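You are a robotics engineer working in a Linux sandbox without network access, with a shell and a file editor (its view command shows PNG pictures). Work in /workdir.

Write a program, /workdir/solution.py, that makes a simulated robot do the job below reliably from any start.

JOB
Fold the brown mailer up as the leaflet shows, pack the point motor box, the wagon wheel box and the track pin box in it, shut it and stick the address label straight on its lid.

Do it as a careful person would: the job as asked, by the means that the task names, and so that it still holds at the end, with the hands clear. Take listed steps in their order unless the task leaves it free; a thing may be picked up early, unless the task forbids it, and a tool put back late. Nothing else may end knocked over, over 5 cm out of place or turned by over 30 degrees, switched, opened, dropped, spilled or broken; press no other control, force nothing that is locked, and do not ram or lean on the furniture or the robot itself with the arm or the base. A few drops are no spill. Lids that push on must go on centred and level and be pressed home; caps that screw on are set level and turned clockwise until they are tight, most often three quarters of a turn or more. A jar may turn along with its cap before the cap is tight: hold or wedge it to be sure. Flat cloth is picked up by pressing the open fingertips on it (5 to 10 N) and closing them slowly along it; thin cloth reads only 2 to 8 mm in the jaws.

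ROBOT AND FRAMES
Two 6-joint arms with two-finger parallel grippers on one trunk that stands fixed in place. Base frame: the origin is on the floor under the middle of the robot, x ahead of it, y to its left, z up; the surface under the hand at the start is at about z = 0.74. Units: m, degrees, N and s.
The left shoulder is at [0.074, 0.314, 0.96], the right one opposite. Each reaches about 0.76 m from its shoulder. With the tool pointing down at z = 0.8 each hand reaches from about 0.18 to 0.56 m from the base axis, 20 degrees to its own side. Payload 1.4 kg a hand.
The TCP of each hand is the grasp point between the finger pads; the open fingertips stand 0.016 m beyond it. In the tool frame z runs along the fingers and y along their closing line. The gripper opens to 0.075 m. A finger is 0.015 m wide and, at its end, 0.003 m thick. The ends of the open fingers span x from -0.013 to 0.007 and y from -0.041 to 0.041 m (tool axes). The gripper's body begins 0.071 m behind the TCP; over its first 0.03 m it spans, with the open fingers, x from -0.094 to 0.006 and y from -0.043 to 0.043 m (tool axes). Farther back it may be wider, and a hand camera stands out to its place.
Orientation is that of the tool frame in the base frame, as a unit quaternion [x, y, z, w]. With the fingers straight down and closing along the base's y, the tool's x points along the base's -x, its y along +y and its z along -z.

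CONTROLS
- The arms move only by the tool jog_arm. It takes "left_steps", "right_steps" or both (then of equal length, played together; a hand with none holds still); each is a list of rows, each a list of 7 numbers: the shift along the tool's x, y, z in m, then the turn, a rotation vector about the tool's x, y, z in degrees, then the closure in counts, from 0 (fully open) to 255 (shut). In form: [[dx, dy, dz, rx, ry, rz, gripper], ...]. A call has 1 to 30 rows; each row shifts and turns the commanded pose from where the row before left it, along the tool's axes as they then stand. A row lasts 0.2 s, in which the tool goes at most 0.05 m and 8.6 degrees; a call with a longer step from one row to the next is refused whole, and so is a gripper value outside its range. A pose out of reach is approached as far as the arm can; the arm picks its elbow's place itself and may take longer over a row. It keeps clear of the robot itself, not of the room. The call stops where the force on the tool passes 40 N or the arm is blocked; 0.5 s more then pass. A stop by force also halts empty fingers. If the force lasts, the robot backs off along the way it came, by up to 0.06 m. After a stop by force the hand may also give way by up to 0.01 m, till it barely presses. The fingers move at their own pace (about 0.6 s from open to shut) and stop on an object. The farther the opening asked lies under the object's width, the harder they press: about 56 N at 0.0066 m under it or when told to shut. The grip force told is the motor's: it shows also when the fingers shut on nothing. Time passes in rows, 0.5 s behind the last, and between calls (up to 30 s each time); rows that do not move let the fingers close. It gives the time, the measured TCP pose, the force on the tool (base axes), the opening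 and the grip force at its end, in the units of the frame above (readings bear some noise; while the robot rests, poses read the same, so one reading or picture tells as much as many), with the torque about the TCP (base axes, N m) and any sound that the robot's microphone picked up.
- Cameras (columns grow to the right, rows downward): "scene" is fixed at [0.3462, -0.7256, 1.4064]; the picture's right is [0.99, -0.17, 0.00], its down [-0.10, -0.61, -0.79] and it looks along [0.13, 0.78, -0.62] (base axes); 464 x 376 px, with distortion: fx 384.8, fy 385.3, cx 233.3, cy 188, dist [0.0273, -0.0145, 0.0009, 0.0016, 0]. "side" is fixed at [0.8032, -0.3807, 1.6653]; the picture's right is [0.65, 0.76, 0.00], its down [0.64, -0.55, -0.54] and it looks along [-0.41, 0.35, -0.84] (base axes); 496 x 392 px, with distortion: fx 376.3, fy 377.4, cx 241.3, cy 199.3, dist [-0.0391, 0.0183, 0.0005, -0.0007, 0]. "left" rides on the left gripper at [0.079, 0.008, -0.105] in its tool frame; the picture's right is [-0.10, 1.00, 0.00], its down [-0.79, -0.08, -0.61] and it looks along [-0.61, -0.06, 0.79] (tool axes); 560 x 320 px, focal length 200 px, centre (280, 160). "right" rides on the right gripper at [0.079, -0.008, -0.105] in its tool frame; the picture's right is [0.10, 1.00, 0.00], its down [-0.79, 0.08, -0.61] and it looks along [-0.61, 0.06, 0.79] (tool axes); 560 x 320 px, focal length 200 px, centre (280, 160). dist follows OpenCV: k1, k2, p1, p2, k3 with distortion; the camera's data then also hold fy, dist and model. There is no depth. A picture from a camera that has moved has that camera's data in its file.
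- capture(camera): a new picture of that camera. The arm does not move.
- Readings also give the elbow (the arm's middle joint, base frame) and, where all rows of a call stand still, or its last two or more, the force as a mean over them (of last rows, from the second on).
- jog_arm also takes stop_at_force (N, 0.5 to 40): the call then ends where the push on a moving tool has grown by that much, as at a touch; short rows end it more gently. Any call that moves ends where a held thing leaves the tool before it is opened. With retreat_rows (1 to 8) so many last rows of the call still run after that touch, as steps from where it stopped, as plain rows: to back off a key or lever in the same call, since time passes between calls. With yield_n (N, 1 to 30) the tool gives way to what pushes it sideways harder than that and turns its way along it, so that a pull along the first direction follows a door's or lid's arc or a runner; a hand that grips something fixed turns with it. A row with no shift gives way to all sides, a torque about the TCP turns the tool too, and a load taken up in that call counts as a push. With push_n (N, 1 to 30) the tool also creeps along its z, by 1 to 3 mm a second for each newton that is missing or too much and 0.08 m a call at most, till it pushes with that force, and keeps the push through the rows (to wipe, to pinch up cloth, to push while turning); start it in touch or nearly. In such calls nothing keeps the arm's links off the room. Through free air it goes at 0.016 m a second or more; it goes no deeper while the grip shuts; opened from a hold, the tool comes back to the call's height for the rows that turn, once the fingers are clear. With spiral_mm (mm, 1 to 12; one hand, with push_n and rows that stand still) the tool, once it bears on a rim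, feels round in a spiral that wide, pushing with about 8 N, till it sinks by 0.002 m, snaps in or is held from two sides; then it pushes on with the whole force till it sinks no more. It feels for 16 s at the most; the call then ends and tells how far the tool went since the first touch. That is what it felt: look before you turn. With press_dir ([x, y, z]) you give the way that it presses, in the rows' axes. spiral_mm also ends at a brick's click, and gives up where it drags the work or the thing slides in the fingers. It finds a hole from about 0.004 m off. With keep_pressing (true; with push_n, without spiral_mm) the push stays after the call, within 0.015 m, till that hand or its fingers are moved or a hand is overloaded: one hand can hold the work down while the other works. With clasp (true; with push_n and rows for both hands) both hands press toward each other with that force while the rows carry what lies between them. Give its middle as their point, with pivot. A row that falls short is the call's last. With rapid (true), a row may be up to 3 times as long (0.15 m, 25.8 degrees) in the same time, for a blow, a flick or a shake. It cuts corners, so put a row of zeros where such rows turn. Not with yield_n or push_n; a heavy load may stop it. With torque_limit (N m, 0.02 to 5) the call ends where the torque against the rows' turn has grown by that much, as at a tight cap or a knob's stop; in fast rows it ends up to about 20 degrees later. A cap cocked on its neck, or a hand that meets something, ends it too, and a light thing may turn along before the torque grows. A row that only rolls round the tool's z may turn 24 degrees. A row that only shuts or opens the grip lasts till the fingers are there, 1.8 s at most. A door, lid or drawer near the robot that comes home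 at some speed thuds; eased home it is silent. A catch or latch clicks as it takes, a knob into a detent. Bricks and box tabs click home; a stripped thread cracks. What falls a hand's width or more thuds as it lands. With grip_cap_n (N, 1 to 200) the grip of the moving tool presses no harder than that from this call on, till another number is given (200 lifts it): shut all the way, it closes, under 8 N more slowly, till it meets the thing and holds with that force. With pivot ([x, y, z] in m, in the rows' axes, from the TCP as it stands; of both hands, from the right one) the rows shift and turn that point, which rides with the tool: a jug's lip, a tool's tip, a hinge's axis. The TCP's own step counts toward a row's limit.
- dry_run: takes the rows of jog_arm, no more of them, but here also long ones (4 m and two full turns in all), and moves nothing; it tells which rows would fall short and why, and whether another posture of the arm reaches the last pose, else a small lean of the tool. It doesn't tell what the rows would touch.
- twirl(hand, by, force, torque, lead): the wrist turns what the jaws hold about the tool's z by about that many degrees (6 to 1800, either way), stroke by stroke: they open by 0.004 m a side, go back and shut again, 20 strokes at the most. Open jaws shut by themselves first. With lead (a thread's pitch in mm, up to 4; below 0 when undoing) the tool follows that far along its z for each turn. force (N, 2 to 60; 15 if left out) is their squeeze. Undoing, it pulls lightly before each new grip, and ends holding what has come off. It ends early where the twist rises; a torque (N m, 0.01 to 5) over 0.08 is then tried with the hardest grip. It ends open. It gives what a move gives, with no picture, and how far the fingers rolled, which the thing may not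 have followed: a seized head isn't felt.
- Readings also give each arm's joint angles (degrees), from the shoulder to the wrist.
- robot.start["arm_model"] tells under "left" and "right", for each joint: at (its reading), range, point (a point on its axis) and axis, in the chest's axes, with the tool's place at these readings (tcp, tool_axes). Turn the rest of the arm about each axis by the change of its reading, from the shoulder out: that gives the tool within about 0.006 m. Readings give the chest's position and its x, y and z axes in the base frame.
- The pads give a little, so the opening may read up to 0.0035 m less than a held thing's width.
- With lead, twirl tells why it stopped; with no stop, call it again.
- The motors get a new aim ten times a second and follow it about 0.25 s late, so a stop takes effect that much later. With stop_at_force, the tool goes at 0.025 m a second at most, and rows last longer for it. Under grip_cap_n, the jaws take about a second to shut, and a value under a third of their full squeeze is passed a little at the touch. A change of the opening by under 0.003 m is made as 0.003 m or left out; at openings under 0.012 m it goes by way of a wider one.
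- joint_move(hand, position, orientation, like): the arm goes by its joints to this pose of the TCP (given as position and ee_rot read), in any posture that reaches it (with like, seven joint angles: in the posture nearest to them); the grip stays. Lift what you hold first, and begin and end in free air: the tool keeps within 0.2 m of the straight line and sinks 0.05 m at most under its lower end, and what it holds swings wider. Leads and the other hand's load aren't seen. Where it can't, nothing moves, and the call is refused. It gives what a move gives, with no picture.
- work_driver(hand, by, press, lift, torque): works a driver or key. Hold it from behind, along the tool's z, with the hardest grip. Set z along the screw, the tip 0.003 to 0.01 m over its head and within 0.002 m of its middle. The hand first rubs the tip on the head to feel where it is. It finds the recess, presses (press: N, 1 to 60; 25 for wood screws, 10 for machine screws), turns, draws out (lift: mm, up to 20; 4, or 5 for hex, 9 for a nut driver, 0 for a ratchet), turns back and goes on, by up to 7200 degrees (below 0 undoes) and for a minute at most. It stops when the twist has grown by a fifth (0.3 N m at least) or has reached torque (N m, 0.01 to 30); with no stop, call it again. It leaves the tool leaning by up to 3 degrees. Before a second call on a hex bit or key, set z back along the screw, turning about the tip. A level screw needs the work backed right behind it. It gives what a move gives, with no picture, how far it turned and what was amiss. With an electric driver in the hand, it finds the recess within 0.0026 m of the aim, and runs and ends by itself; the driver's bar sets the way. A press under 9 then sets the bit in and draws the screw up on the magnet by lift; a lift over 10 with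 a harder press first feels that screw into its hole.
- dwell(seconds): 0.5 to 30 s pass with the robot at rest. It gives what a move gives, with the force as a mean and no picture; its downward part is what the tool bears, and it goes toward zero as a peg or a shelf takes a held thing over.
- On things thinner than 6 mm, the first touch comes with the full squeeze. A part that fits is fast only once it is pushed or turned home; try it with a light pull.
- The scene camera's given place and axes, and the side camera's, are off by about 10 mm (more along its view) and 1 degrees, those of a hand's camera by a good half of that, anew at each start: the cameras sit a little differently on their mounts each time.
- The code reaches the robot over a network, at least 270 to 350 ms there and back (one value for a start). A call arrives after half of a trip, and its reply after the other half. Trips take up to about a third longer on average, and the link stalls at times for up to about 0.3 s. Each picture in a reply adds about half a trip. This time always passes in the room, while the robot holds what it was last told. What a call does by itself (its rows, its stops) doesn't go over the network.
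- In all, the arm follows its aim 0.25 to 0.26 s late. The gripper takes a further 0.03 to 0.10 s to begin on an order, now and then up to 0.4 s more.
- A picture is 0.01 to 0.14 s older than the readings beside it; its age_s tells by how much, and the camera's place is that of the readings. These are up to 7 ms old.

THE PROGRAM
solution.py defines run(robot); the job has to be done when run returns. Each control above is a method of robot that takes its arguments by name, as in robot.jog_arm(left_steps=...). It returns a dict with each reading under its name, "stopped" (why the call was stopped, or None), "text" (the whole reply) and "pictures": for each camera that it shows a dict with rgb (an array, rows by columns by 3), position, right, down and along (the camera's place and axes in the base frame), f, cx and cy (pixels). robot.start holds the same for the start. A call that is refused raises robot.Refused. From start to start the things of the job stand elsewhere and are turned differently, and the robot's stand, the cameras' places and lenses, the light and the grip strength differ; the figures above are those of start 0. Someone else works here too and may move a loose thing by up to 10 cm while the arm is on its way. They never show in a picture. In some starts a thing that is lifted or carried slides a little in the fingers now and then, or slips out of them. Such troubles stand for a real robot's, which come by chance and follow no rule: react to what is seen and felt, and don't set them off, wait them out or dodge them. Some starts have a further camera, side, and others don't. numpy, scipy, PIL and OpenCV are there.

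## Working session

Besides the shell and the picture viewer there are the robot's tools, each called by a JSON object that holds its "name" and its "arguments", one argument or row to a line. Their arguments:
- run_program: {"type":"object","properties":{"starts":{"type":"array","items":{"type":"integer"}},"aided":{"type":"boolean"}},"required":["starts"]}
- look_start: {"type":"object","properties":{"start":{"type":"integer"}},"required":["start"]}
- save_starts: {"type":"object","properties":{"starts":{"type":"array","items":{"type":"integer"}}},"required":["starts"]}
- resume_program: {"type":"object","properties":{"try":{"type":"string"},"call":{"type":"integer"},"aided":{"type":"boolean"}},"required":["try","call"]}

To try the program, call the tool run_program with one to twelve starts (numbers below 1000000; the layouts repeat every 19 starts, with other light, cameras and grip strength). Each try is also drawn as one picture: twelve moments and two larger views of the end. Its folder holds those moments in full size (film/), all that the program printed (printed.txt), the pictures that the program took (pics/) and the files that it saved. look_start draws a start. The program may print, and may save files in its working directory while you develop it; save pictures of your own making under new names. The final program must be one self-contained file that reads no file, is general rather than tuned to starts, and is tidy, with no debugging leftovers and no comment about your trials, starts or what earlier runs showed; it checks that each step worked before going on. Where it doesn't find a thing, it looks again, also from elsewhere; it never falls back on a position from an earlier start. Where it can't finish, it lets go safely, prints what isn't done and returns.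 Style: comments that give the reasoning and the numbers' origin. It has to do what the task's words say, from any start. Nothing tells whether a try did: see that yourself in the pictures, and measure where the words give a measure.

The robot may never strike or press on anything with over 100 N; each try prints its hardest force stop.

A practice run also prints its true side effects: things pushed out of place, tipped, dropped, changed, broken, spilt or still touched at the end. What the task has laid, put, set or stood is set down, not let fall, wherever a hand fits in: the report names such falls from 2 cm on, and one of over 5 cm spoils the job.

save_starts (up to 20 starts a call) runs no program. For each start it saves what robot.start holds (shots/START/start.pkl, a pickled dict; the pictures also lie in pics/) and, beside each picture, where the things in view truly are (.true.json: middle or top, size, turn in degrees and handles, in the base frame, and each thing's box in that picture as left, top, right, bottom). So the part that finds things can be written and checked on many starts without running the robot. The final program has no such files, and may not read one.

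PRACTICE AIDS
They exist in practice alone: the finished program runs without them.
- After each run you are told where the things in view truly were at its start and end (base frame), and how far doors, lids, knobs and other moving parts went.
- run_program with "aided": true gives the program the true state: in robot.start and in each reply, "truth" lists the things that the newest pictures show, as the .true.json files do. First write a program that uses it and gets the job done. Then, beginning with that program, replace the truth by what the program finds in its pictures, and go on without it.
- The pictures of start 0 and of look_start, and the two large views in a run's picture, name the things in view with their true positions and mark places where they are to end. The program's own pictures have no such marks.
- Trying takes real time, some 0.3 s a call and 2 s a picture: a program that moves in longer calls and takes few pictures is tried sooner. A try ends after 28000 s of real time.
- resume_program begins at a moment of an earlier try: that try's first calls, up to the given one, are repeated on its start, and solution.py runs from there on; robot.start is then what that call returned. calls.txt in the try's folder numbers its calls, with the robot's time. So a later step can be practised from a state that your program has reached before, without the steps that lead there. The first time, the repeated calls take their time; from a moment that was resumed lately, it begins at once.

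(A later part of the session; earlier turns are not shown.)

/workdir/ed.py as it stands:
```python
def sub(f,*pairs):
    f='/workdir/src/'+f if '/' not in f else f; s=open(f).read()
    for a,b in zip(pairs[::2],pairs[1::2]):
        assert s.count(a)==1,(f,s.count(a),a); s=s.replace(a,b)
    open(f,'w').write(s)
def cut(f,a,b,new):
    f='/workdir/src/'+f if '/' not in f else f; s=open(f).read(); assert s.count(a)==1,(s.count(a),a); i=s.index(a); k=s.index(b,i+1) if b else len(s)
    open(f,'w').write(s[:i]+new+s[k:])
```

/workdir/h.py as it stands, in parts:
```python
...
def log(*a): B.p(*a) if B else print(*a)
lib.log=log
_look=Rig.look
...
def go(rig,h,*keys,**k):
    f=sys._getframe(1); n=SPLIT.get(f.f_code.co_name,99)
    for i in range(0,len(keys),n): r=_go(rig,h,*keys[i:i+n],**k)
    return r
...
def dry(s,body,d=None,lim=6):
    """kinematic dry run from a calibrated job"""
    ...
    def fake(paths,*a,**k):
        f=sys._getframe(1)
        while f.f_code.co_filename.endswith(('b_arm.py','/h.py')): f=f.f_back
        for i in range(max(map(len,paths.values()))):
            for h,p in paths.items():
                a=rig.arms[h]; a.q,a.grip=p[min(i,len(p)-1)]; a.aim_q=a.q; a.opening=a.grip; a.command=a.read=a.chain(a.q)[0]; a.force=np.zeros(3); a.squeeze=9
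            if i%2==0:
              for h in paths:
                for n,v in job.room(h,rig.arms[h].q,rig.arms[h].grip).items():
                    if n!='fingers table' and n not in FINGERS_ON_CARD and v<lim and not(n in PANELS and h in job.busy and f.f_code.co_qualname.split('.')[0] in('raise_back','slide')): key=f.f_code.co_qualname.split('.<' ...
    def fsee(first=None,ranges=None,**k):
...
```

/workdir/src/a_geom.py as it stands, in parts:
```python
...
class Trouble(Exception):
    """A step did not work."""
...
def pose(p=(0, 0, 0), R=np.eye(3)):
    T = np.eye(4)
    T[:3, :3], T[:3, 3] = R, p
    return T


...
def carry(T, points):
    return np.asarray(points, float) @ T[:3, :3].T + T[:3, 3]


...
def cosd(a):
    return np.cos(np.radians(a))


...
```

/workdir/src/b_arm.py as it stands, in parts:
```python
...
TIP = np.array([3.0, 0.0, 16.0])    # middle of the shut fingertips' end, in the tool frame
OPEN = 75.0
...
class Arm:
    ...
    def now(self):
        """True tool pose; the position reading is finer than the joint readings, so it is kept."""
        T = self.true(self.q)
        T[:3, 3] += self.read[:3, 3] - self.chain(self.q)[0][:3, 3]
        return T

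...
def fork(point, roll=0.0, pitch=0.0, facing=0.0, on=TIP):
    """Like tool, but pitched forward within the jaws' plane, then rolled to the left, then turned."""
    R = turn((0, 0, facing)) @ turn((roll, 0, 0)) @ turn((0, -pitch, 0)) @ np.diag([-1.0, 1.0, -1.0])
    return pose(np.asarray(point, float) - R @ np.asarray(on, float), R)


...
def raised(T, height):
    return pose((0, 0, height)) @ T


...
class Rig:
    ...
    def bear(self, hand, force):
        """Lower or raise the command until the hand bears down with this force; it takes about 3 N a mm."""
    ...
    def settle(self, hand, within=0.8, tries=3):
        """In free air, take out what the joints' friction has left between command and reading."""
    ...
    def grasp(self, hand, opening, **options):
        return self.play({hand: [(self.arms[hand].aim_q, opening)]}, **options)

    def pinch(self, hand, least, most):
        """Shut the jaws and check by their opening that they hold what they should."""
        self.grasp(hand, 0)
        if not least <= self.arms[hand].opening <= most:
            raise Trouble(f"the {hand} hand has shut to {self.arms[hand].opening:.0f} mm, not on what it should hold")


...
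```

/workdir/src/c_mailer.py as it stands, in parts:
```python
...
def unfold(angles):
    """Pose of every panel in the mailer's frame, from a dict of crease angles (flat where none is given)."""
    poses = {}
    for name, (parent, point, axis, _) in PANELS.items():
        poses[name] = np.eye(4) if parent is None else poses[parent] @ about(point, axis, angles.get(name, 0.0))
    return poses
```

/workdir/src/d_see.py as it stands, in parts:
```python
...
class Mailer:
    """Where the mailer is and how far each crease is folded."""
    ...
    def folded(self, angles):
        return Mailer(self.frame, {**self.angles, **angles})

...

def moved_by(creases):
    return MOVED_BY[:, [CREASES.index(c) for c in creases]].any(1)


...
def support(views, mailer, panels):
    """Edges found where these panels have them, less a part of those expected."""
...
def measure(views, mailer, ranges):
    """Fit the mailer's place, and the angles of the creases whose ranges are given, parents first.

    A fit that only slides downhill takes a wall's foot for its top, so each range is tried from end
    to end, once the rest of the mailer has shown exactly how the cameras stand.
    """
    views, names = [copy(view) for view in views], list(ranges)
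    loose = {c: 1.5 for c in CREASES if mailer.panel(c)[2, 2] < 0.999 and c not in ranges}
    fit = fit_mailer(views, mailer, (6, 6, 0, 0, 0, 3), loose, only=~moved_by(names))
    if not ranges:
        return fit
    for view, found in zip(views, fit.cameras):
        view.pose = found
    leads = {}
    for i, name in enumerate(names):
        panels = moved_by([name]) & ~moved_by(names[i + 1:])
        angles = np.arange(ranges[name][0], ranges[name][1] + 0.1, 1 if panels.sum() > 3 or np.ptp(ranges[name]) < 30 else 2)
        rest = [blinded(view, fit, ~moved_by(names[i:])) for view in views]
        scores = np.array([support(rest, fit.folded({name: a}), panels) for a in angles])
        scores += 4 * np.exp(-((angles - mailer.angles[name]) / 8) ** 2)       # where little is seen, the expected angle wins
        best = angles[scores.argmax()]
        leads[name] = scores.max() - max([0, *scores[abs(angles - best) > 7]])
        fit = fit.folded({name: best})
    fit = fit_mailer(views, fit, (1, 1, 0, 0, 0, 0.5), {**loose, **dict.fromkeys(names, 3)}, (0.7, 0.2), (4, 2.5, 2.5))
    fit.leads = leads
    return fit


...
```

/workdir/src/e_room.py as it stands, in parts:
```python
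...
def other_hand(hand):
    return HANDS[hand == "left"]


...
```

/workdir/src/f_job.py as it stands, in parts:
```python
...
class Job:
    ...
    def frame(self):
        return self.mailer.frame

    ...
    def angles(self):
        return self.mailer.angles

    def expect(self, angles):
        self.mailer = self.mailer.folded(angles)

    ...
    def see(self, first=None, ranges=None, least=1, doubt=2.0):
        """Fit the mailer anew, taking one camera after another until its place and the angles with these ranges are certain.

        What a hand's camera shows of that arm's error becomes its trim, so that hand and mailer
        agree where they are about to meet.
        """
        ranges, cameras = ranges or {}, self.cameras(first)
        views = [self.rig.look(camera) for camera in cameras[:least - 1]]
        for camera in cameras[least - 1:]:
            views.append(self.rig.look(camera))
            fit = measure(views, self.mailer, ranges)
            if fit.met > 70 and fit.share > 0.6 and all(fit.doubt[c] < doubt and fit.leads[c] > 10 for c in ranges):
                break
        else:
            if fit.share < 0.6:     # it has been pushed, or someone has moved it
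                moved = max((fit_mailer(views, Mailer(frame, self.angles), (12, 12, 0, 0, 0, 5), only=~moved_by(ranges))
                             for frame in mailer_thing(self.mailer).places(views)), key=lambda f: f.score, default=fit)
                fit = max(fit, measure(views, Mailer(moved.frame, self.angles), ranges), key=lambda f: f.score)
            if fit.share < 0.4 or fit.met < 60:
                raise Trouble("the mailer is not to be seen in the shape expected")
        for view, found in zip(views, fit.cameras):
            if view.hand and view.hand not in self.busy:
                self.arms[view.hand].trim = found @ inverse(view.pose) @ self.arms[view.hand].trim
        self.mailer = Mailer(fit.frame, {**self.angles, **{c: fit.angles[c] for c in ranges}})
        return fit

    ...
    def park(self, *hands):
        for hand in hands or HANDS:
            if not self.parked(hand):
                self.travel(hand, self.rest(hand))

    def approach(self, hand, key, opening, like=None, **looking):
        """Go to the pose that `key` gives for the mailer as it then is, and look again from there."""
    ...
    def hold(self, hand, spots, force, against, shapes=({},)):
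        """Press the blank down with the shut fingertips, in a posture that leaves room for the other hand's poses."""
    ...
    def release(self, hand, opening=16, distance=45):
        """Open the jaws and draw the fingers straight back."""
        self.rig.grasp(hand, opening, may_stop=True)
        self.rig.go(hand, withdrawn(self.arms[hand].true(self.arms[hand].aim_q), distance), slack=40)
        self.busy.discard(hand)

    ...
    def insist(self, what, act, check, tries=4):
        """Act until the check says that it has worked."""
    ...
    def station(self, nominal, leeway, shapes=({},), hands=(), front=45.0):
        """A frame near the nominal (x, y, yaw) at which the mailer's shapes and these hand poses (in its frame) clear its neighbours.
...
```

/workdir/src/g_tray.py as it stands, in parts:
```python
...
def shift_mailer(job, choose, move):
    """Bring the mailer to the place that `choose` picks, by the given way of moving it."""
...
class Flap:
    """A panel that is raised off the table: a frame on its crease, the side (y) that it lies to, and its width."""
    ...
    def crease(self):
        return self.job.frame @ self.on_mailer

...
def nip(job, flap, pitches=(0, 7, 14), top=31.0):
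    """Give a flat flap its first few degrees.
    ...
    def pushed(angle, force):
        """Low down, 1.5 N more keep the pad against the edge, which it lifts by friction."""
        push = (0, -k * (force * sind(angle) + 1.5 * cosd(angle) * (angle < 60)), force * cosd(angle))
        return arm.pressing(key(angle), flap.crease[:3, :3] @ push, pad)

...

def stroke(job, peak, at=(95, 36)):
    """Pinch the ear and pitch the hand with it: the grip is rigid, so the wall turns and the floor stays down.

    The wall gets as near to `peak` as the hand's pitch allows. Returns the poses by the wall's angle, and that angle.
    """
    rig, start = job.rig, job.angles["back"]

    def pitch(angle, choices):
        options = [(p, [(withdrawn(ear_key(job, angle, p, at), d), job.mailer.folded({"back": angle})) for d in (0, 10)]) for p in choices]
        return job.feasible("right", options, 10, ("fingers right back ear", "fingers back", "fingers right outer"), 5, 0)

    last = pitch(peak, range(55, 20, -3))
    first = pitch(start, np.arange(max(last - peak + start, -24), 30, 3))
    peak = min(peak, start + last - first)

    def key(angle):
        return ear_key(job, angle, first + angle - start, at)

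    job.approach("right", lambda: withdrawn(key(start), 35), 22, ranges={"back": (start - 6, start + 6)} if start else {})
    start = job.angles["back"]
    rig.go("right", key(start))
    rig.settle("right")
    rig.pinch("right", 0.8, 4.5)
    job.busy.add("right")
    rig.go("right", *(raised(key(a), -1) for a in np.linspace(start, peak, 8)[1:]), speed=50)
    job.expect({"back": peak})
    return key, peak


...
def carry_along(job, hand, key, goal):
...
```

```bash
cd /workdir && cat > src/h_sides.py <<'E'


# ---------------------------------------------------------------- the double side walls

def side_angles(hand, outer, roll):
    """A side wall with its outer leaf at `outer`, and its two upper creases bent by `roll` in all."""
    return {hand + " outer": outer, hand + " top": roll / 2, hand + " inner": roll / 2}


def on_leaf(hand, angles, x, r, z=0.0):
    """A point of a side wall's inner leaf, r from its crease and z over its underside, in the mailer's frame."""
    return carry(unfold(angles)[hand + " inner"], (x, SIDE[hand] * (HALF_Y + WALL + STRIP + r), z))


def leaf_flap(job, hand):
    """The inner leaf is taken near its front end, where the hand's body clears the upright lid."""
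    return Flap(job, hand + " inner", hand, -36, SIDE[hand] * (HALF_Y + WALL + STRIP), 0, SIDE[hand], INNER)


def scoop_key(hand, point, depth=0.0):
    """The hand, 30 mm open and leaning outward, with its outer pad so deep under a point of the mailer's frame."""
    k = SIDE[hand]
    return fork(point, -32 * k, 0, 0, TIP + (0, 15 * k, -depth))


def lift_side(job, hand, x=-15):
    """Scoop the nipped leaf up, pinch it and stand the whole wall up once, so that a finger will get behind it."""
    rig, k = job.rig, SIDE[hand]
    edge = on_leaf(hand, job.angles, x, INNER)

    def beside(out, up=0):
        return job.frame @ scoop_key(hand, (x, edge[1] + k * out, max(edge[2] - 10, 1.5) + up))

    def held(outer, roll, pitch=24):
        point = on_leaf(hand, side_angles(hand, outer, roll), x, INNER - 20, CARD / 2)
        return job.frame @ fork(point, -k * (90 - outer - roll), pitch)

    job.approach(hand, lambda: beside(13, 12), 30)
    rig.go(hand, beside(9), speed=50)
    rig.settle(hand)
    way = [(on_leaf(hand, side_angles(hand, outer, roll), x, INNER), depth) for outer, roll, depth in ((0, 16, 9), (3, 26, 11), (6, 38, 15))]
    rig.go(hand, beside(-5), *(job.frame @ scoop_key(hand, *step) for step in way if step[0][2] > edge[2]), held(10, 48, 0), speed=50)
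    rig.grasp(hand, 0)
    rig.go(hand, held(20, 42, 5), held(40, 30, 12), held(60, 24), held(75, 20), held(90, 16), speed=70, slack=15)
    rig.go(hand, held(75, 18), held(60, 20), held(48, 22), speed=80)
    job.expect(side_angles(hand, 42, 21))
    job.release(hand, 25, 35)
    job.see(hand, {hand + " outer": (0, 60), hand + " top": (0, 30)}, least=2)


# The inner fingertip's way as it rolls a side wall in: the outer leaf's angle, the roll, the hand's
# lean outward, and how far from its crease the inner leaf is pushed.
ROLL = ((27, 14, 48, 30), (45, 20, 50, 26), (65, 22, 50, 26), (85, 25, 50, 30), (90, 30, 50, 45), (90, 35, 48, 58),
        (90, 55, 38, 62), (90, 75, 26, 64), (90, 95, 16, 65), (90, 115, 12, 66), (90, 135, 8, 66), (90, 150, 4, 66),
        (90, 165, 0, 64), (90, 173, 0, 61), (90, 180, 0, 59))


def roll_key(hand, outer, roll, lean, r):
    """Pose and opening; toward the end the outer finger backs the outer leaf, so that the jaws' forces cancel."""
    k = SIDE[hand]
    point = on_leaf(hand, side_angles(hand, outer, roll), -13, r, -1 if roll > 60 else -3)
    opening = min(OPEN, (95.5 - k * point[1]) / cosd(lean)) if roll > 80 else np.interp(outer, (27, 65), (45, OPEN))
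    return fork(point, -k * lean, 25, 0, TIP - (0, k * opening / 2, 0)), opening


def roll_side(job, hand):
    rig = job.rig

    def key(step, out=0):
        T, opening = roll_key(hand, *step)
        return job.frame @ pose((0, SIDE[hand] * out, 0)) @ T, opening

    job.approach(hand, lambda: key(ROLL[0], 25)[0], 45)
    rig.go(hand, *map(key, ROLL[:10]), speed=60)
    job.expect(side_angles(hand, 90, 115))
    rig.go(hand, *map(key, ROLL[10:12]), speed=50)
    rig.go(hand, *map(key, ROLL[12:]), speed=20)
    rig.grasp(hand, 7, may_stop=True)
    job.expect(side_angles(hand, 90, 180))
    rig.grasp(hand, 18, may_stop=True)


def wall_key(job, hand, z=40, x=-13, pitch=25, on=TIP):
    """Astride a finished side wall."""
    return job.frame @ fork((x, SIDE[hand] * 89.9, z), 0, pitch, 0, on)


def straddle(job, hand, key):
    """Bring the open jaws down astride a side wall, unless they are there already."""
    if np.linalg.norm((carry(job.arms[hand].now(), TIP) - carry(key(), TIP)) * (0.1, 1, 0.1)) > 7:
        job.approach(hand, lambda: raised(key(), 775 + 60 - carry(key(), TIP)[2]), 22)
    job.rig.go(hand, (key(), 18))
    job.rig.settle(hand)


def grip_wall(job, hand):
    straddle(job, hand, lambda: wall_key(job, hand))
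    job.rig.pinch(hand, 5, 13)
    job.busy.add(hand)


def leave_wall(job, hand):
    job.rig.grasp(hand, 20, may_stop=True)
    job.rig.go(hand, wall_key(job, hand, 100), slack=20)
    job.busy.discard(hand)


def move_tray(job, goal):
    grip_wall(job, "left")
    carry_along(job, "left", lambda: wall_key(job, "left"), goal)
    leave_wall(job, "left")


def hold_back_up(job):
    """Hold the back wall upright to within a degree or so: leaning in, it would bar the inner leaves' way."""
    key, angle = stroke(job, 91, (110, 28), (49, 46, 52, 55, 43))
    for _ in range(3):
        job.see(ranges={"back": (70, 97)}, least=2, doubt=0.8)
        if abs(job.angles["back"] - 89.7) < 1:
            break
        angle += np.clip(89.7 - job.angles["back"], -8, 8)
        job.rig.go("right", raised(key(angle), -1), speed=30, slack=15)
    if abs(job.angles["back"] - 89.7) > 3:
        raise Trouble("the back wall does not stand upright")


def fold_side(job, hand, steady):
    """Roll a side wall in over the ears; `steady` has the other hand take its hold."""
    outer, top, inner = side_angles(hand, 0, 0)

    def act():
        if other_hand(hand) not in job.busy:
            steady()
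        if job.angles[outer] + job.angles[top] + job.angles[inner] < 5:
            nip(job, leaf_flap(job, hand))
        if job.angles[outer] < 28 and job.angles[top] + job.angles[inner] >= 5:
            lift_side(job, hand)
        if job.angles[outer] >= 28:
            roll_side(job, hand)

    def check():
        held = "right" in job.busy or hand == "right"
        job.see(hand, {**({} if held else {"back": (28, 94)}), outer: (0, 94), top: (0, 96)}, least=2)
        return job.angles[outer] > 84 and job.angles[top] > 80

    job.insist(f"rolling the {hand} side wall in", act, check)
    job.expect(side_angles(hand, 90, 180))


def seat_wall(job, hand):
    """Press a side wall down with the palm, which lies between the open fingers, until its tabs are home in the floor."""
    def key(z):
        return wall_key(job, hand, z, 22, 40, TIP + (3, 0, 16))

    def act():
        straddle(job, hand, lambda: key(22))
        job.rig.go(hand, key(4), speed=30)
        job.rig.bear(hand, 21)
        job.rig.go(hand, key(25), key(90))

    def check():
        job.see(hand, {hand + " top": (40, 96)}, least=2)
        return job.angles[hand + " top"] > 82

    job.insist(f"pressing the {hand} side wall home", act, check, 2)
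    job.expect(side_angles(hand, 90, 180))


def side_station(job, hand, y):
    """Close to the robot, where a hand can lean outward, and with room beside the wall for it."""
    k = SIDE[hand]
    hands = [(scoop_key(hand, (-15, 257 * k, 1.5)), 30), (pose((0, 25 * k, 0)) @ roll_key(hand, *ROLL[0])[0], 45)]
    return job.station((352, y, 0), (14, 40, 5), [{"back": 90}], hands)


def fold_sides(job):
    def hold_back():
        shift_mailer(job, lambda: side_station(job, "left", -10), drag)
        hold_back_up(job)

    def hold_left():
        grip_wall(job, "left")
        if "right" in job.busy:
            job.release("right")
        job.park("right")
        carry_along(job, "left", lambda: wall_key(job, "left"), side_station(job, "right", 10))

    fold_side(job, "left", hold_back)
    yield "left"
    hold_left()
    fold_side(job, "right", hold_left)
    yield "right"
    if "left" in job.busy:
        leave_wall(job, "left")
    for hand in ("right", "left"):
        seat_wall(job, hand)
    yield "tray"
E
cat > e1.py <<'E'
from ed import *
sub('g_tray.py',"def stroke(job, peak, at=(95, 36)):","def stroke(job, peak, at=(95, 36), pitches=range(55, 20, -3)):","pitch(peak, range(55, 20, -3))","pitch(peak, pitches)")
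sub('d_see.py','''def moved_by(creases):''','''def alike(crease, angle):
    """The two creases along a side wall's top are too close to tell apart, so they count as bent alike."""
    return dict.fromkeys((crease, crease.replace("top", "inner")), angle)


def moved_by(creases):''',"support(rest, fit.folded({name: a}), panels)","support(rest, fit.folded(alike(name, a)), panels)","fit = fit.folded({name: best})","fit = fit.folded(alike(name, best))")
sub('f_job.py',"**{c: fit.angles[c] for c in ranges}})","**{c: fit.angles[c] for name in ranges for c in alike(name, 0)}})")
sub('./h.py',"f.f_code.co_qualname.split('.')[0] in('raise_back','slide')","f.f_code.co_qualname.split('.')[0] in('raise_back','slide')")
E
python3 e1.py; sed -i 's/^        log("    hold".*/        B_LOG("    hold", round(max(rated)[0]), choice)/' src/f_job.py; sed -i 's/^lib.log=log/lib.log=log; lib.B_LOG=lambda *a: B and a[1]<10 and log(*a)/' h.py
cat > dr.py <<'E'
import os; os.environ['OPENBLAS_NUM_THREADS']='1'
from h import *
import multiprocessing as mp
ENDS={'front':89,'back':37,**{f'{h} {e} ear':90 for h in HANDS for e in('front','back')}}
TRAY={**ENDS,'back':90,**side_angles('left',90,180),**side_angles('right',90,180)}
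def f(s):
    def body(job):
        first=sys.argv[1].split(',')[0]
        if first!='fold_ends':
            job.expect(ENDS if first=='fold_sides' else TRAY); job.mailer=Mailer(job.station((430,0,0),(12,45,7),front=138) if first=='fold_sides' else job.station((360,0,0),(12,45,7)),job.angles)
            if first in('close','stick_label'):
                for b in job.boxes: b.frame=None
            if first=='stick_label': job.expect({'lid':90,'tuck':90,'left wing':90,'right wing':90}); job.mailer=Mailer(job.station((468,-10,0),(12,45,7)),job.angles)
        for n in sys.argv[1].split(','): yield from getattr(lib,n)(job)
    dry(s,body)
if __name__=='__main__': mp.Pool(2).map(f,[int(x) for x in sys.argv[2:]] or range(19),1)
E
python3 dr.py fold_sides 2>&1 | cut -c1-260
```

```text
0 left(352,-10,0) right(352,-10,0) tray(352,-10,0) | roll_side:l:left inner=-7 roll_side:r:right inner=-7 nip:l:stand=-0 nip:r:stand=-0 Job.travel:l:stand=0 Job.approach:l:stand=0 Job.travel:r:stand=1 Job.approach:r:stand=1 roll_side:l:stand=1 seat_wall:l:left
2 left(352,-20,0) right(352,20,0) tray(352,20,0) | roll_side:r:right inner=-7 roll_side:l:left inner=-7 nip:r:stand=-1 nip:l:stand=-1 Job.travel:r:stand=0 Job.approach:r:stand=0 Job.travel:l:stand=0 Job.approach:l:stand=0 roll_side:l:stand=1 roll_side:r:stand=
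3 left(362,-10,0) right(362,-10,0) tray(362,-10,0) | roll_side:l:left inner=-7 roll_side:r:right inner=-7 seat_wall:l:left top=2 seat_wall:r:right top=2 seat_wall:l:left outer=3 seat_wall:l:left inner=3 seat_wall:r:right outer=3 seat_wall:r:right inner=3 hold_
4 left(352,-10,0) right(352,-10,0) tray(352,-10,0) | roll_side:l:left inner=-7 roll_side:r:right inner=-7 nip:l:stand=-0 nip:r:stand=-0 Job.approach:l:stand=0 Job.travel:r:stand=1 Job.approach:r:stand=1 roll_side:l:stand=1 seat_wall:l:left top=2 seat_wall:r:ri
5 left(352,-10,0) right(352,-10,0) tray(352,-10,0) | roll_side:l:left inner=-7 roll_side:r:right inner=-7 nip:l:stand=-0 nip:r:stand=-0 Job.travel:l:stand=0 Job.approach:l:stand=0 Job.approach:r:stand=1 roll_side:l:stand=1 seat_wall:l:left top=2 seat_wall:r:ri
  !! rolling the right side wall in: the right hand finds no free way to [ 269. -202.  789.]
  !! rolling the right side wall in: the right hand finds no free way to [ 269. -202.  789.]
  !! rolling the right side wall in: the right hand finds no free way to [ 269. -202.  789.]
  !! rolling the right side wall in: the right hand finds no free way to [ 269. -202.  789.]
1 left(352,10,0) DEFEAT rolling the right side wall in | Job.travel:r:stand=-27 Job.approach:r:stand=-27 nip:r:stand=-26 lift_side:r:stand=-25 roll_side:l:left inner=-7 nip:r:right wing=-6 nip:r:lid=-4 nip:r:tuck=-4 nip:l:stand=-0 Job.travel:l:stand=1 Job.appr
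7 left(348,0,-1) line 185, in hold_left
    job.park("right")
    ~~~~~~~~^^^^^^^^^
  File "/workdir/src/f_job.py", line 118, in park
    self.travel(hand, self.rest(hand))
    ~~~~~~~~~~~^^^^^^^^^^^^^^^^^^^^^^^
  File "/workdir/src/f_job.py", line 94, in travel
    raise Trouble(f"the {hand} hand finds no free way to {np.round(target[:3, 3])}")
lib.Trouble: the right hand finds no free way to [ 319. -372.  966.]
 | roll_side:l:left inner=-7 roll_side:l:stand=-0 nip:l:stand=0 Job.travel:l:stand=2 Job.approach:l:stand=2 grip_wall:l:stand=3 hold_back_up:r:right wing=4 Job.release:r:right wing=4 straddle:l:stand=4 hold_back_up:r:lid=4 Job.release:r:lid=4 roll_side:l:left 
6 left(356,-60,-4) right(352,30,0) tray(352,30,0) | roll_side:r:right inner=-7 roll_side:l:left inner=-7 nip:r:stand=-1 Job.approach:r:stand=0 carry_along:l:lid=2 seat_wall:r:right top=2 seat_wall:l:left top=2 roll_side:r:stand=2 seat_wall:r:right outer=3 seat
8 left(366,-10,0) right(366,50,0) tray(366,50,0) | roll_side:r:right inner=-7 roll_side:l:left inner=-7 seat_wall:r:right top=2 seat_wall:l:left top=2 seat_wall:r:right outer=3 seat_wall:r:right inner=3 seat_wall:l:left outer=3 seat_wall:l:left inner=3 hold_ba
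9 left(352,-10,-0) right(352,-10,-0) tray(352,-10,-0) | roll_side:l:left inner=-7 roll_side:r:right inner=-7 nip:l:stand=-0 nip:r:stand=-0 Job.travel:l:stand=0 Job.approach:l:stand=0 Job.approach:r:stand=1 roll_side:l:stand=1 seat_wall:l:left top=2 seat_wall:r
10 left(352,-10,0) right(352,-10,0) tray(352,-10,0) | roll_side:l:left inner=-7 roll_side:r:right inner=-7 nip:l:stand=-0 nip:r:stand=-0 Job.travel:l:stand=0 Job.approach:l:stand=0 Job.travel:r:stand=1 Job.approach:r:stand=1 roll_side:l:stand=1 seat_wall:l:lef
11 left(352,-30,0) right(352,50,0) tray(352,50,0) | roll_side:r:right inner=-7 roll_side:l:left inner=-7 nip:l:stand=-1 nip:r:stand=-0 Job.travel:l:stand=0 Job.approach:l:stand=0 Job.approach:r:stand=0 roll_side:r:stand=1 seat_wall:r:right top=2 seat_wall:l:le
12 left(352,-10,0) right(352,-10,0) tray(352,-10,0) | roll_side:l:left inner=-7 roll_side:r:right inner=-7 nip:l:stand=-0 nip:r:stand=-0 Job.travel:l:stand=0 Job.approach:l:stand=0 Job.travel:r:stand=1 Job.approach:r:stand=1 roll_side:l:stand=1 seat_wall:l:lef
13 left(356,-10,0) right(356,-10,0) tray(356,-10,0) | roll_side:l:left inner=-7 roll_side:r:right inner=-7 seat_wall:l:left top=2 seat_wall:r:right top=2 nip:l:stand=3 nip:r:stand=3 seat_wall:l:left outer=3 seat_wall:l:left inner=3 seat_wall:r:right outer=3 se
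14 left(352,-30,0) right(352,20,1) tray(352,20,1) | roll_side:l:left inner=-7 roll_side:r:right inner=-7 nip:l:stand=-0 Job.travel:l:stand=0 Job.approach:l:stand=0 seat_wall:r:right top=2 seat_wall:l:left top=2 roll_side:l:stand=2 roll_side:r:stand=3 leave_wal
15 left(352,-10,0) right(352,90,0) tray(352,90,0) | roll_side:r:right inner=-7 roll_side:l:left inner=-7 nip:l:stand=-0 nip:r:stand=-0 Job.travel:l:stand=0 Job.approach:l:stand=0 Job.approach:r:stand=0 roll_side:r:stand=1 roll_side:l:stand=1 seat_wall:r:right 
16 left(352,-10,0) right(348,70,-1) tray(348,70,-1) | nip:r:right wing=-10 nip:r:lid=-9 nip:r:tuck=-9 roll_side:r:right inner=-7 roll_side:l:left inner=-7 roll_side:r:stand=-6 Job.travel:r:stand=-4 Job.approach:r:stand=-4 nip:l:stand=-0 Job.travel:l:stand=0 Jo
  !! moving the mailer: the left hand cannot reach [388. -75. 789.], by 13 mm
  !! moving the mailer: the left hand cannot reach [388. -75. 789.], by 13 mm
  !! moving the mailer: the left hand cannot reach [388. -75. 789.], by 13 mm
  !! moving the mailer: the left hand cannot reach [388. -75. 789.], by 13 mm
17 DEFEAT moving the mailer | 
18 left(352,-10,0) right(338,50,-10) tray(338,50,-10) | roll_side:r:stand=-27 Job.approach:r:stand=-27 nip:r:stand=-26 Job.travel:r:stand=-20 seat_wall:r:stand=-16 lift_side:r:stand=-15 roll_side:r:right inner=-7 roll_side:l:left inner=-7 straddle:r:stand=-7 n
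```

```bash
cd /workdir; ls; wc -l src/*.py h.py ops.py dr.py; nproc
```

```text
__pycache__
cal0.pkl
data.py
dev.py
dr.py
e1.py
ed.py
exp_front.py
fing.py
flat.py
h.py
kin.py
lay.py
lay2.py
ops.py
pics
pv.py
runs
shots
show.sh
sl
solution.py
src
src_old
start0
t1.py
t10.py
t11.py
t12.py
t13.py
t14.py
t15.py
t16.py
t17.py
t18.py
t19.py
t2.py
t20.py
t21.py
t22.py
t23.py
t24.py
t25.py
t26.py
t27.py
t28.py
t29.py
t3.py
t30.py
t31.py
t32.py
t33.py
t34.py
t35.py
t4.py
t5.py
t6.py
t7.py
t8.py
t9.py
tools.py
v
   210 src/a_geom.py
   358 src/b_arm.py
    54 src/c_mailer.py
   152 src/d2_things.py
   340 src/d_see.py
   106 src/e_room.py
   300 src/f_job.py
   330 src/g_tray.py
   197 src/h_sides.py
   148 h.py
   330 ops.py
    16 dr.py
  2541 total
2
```

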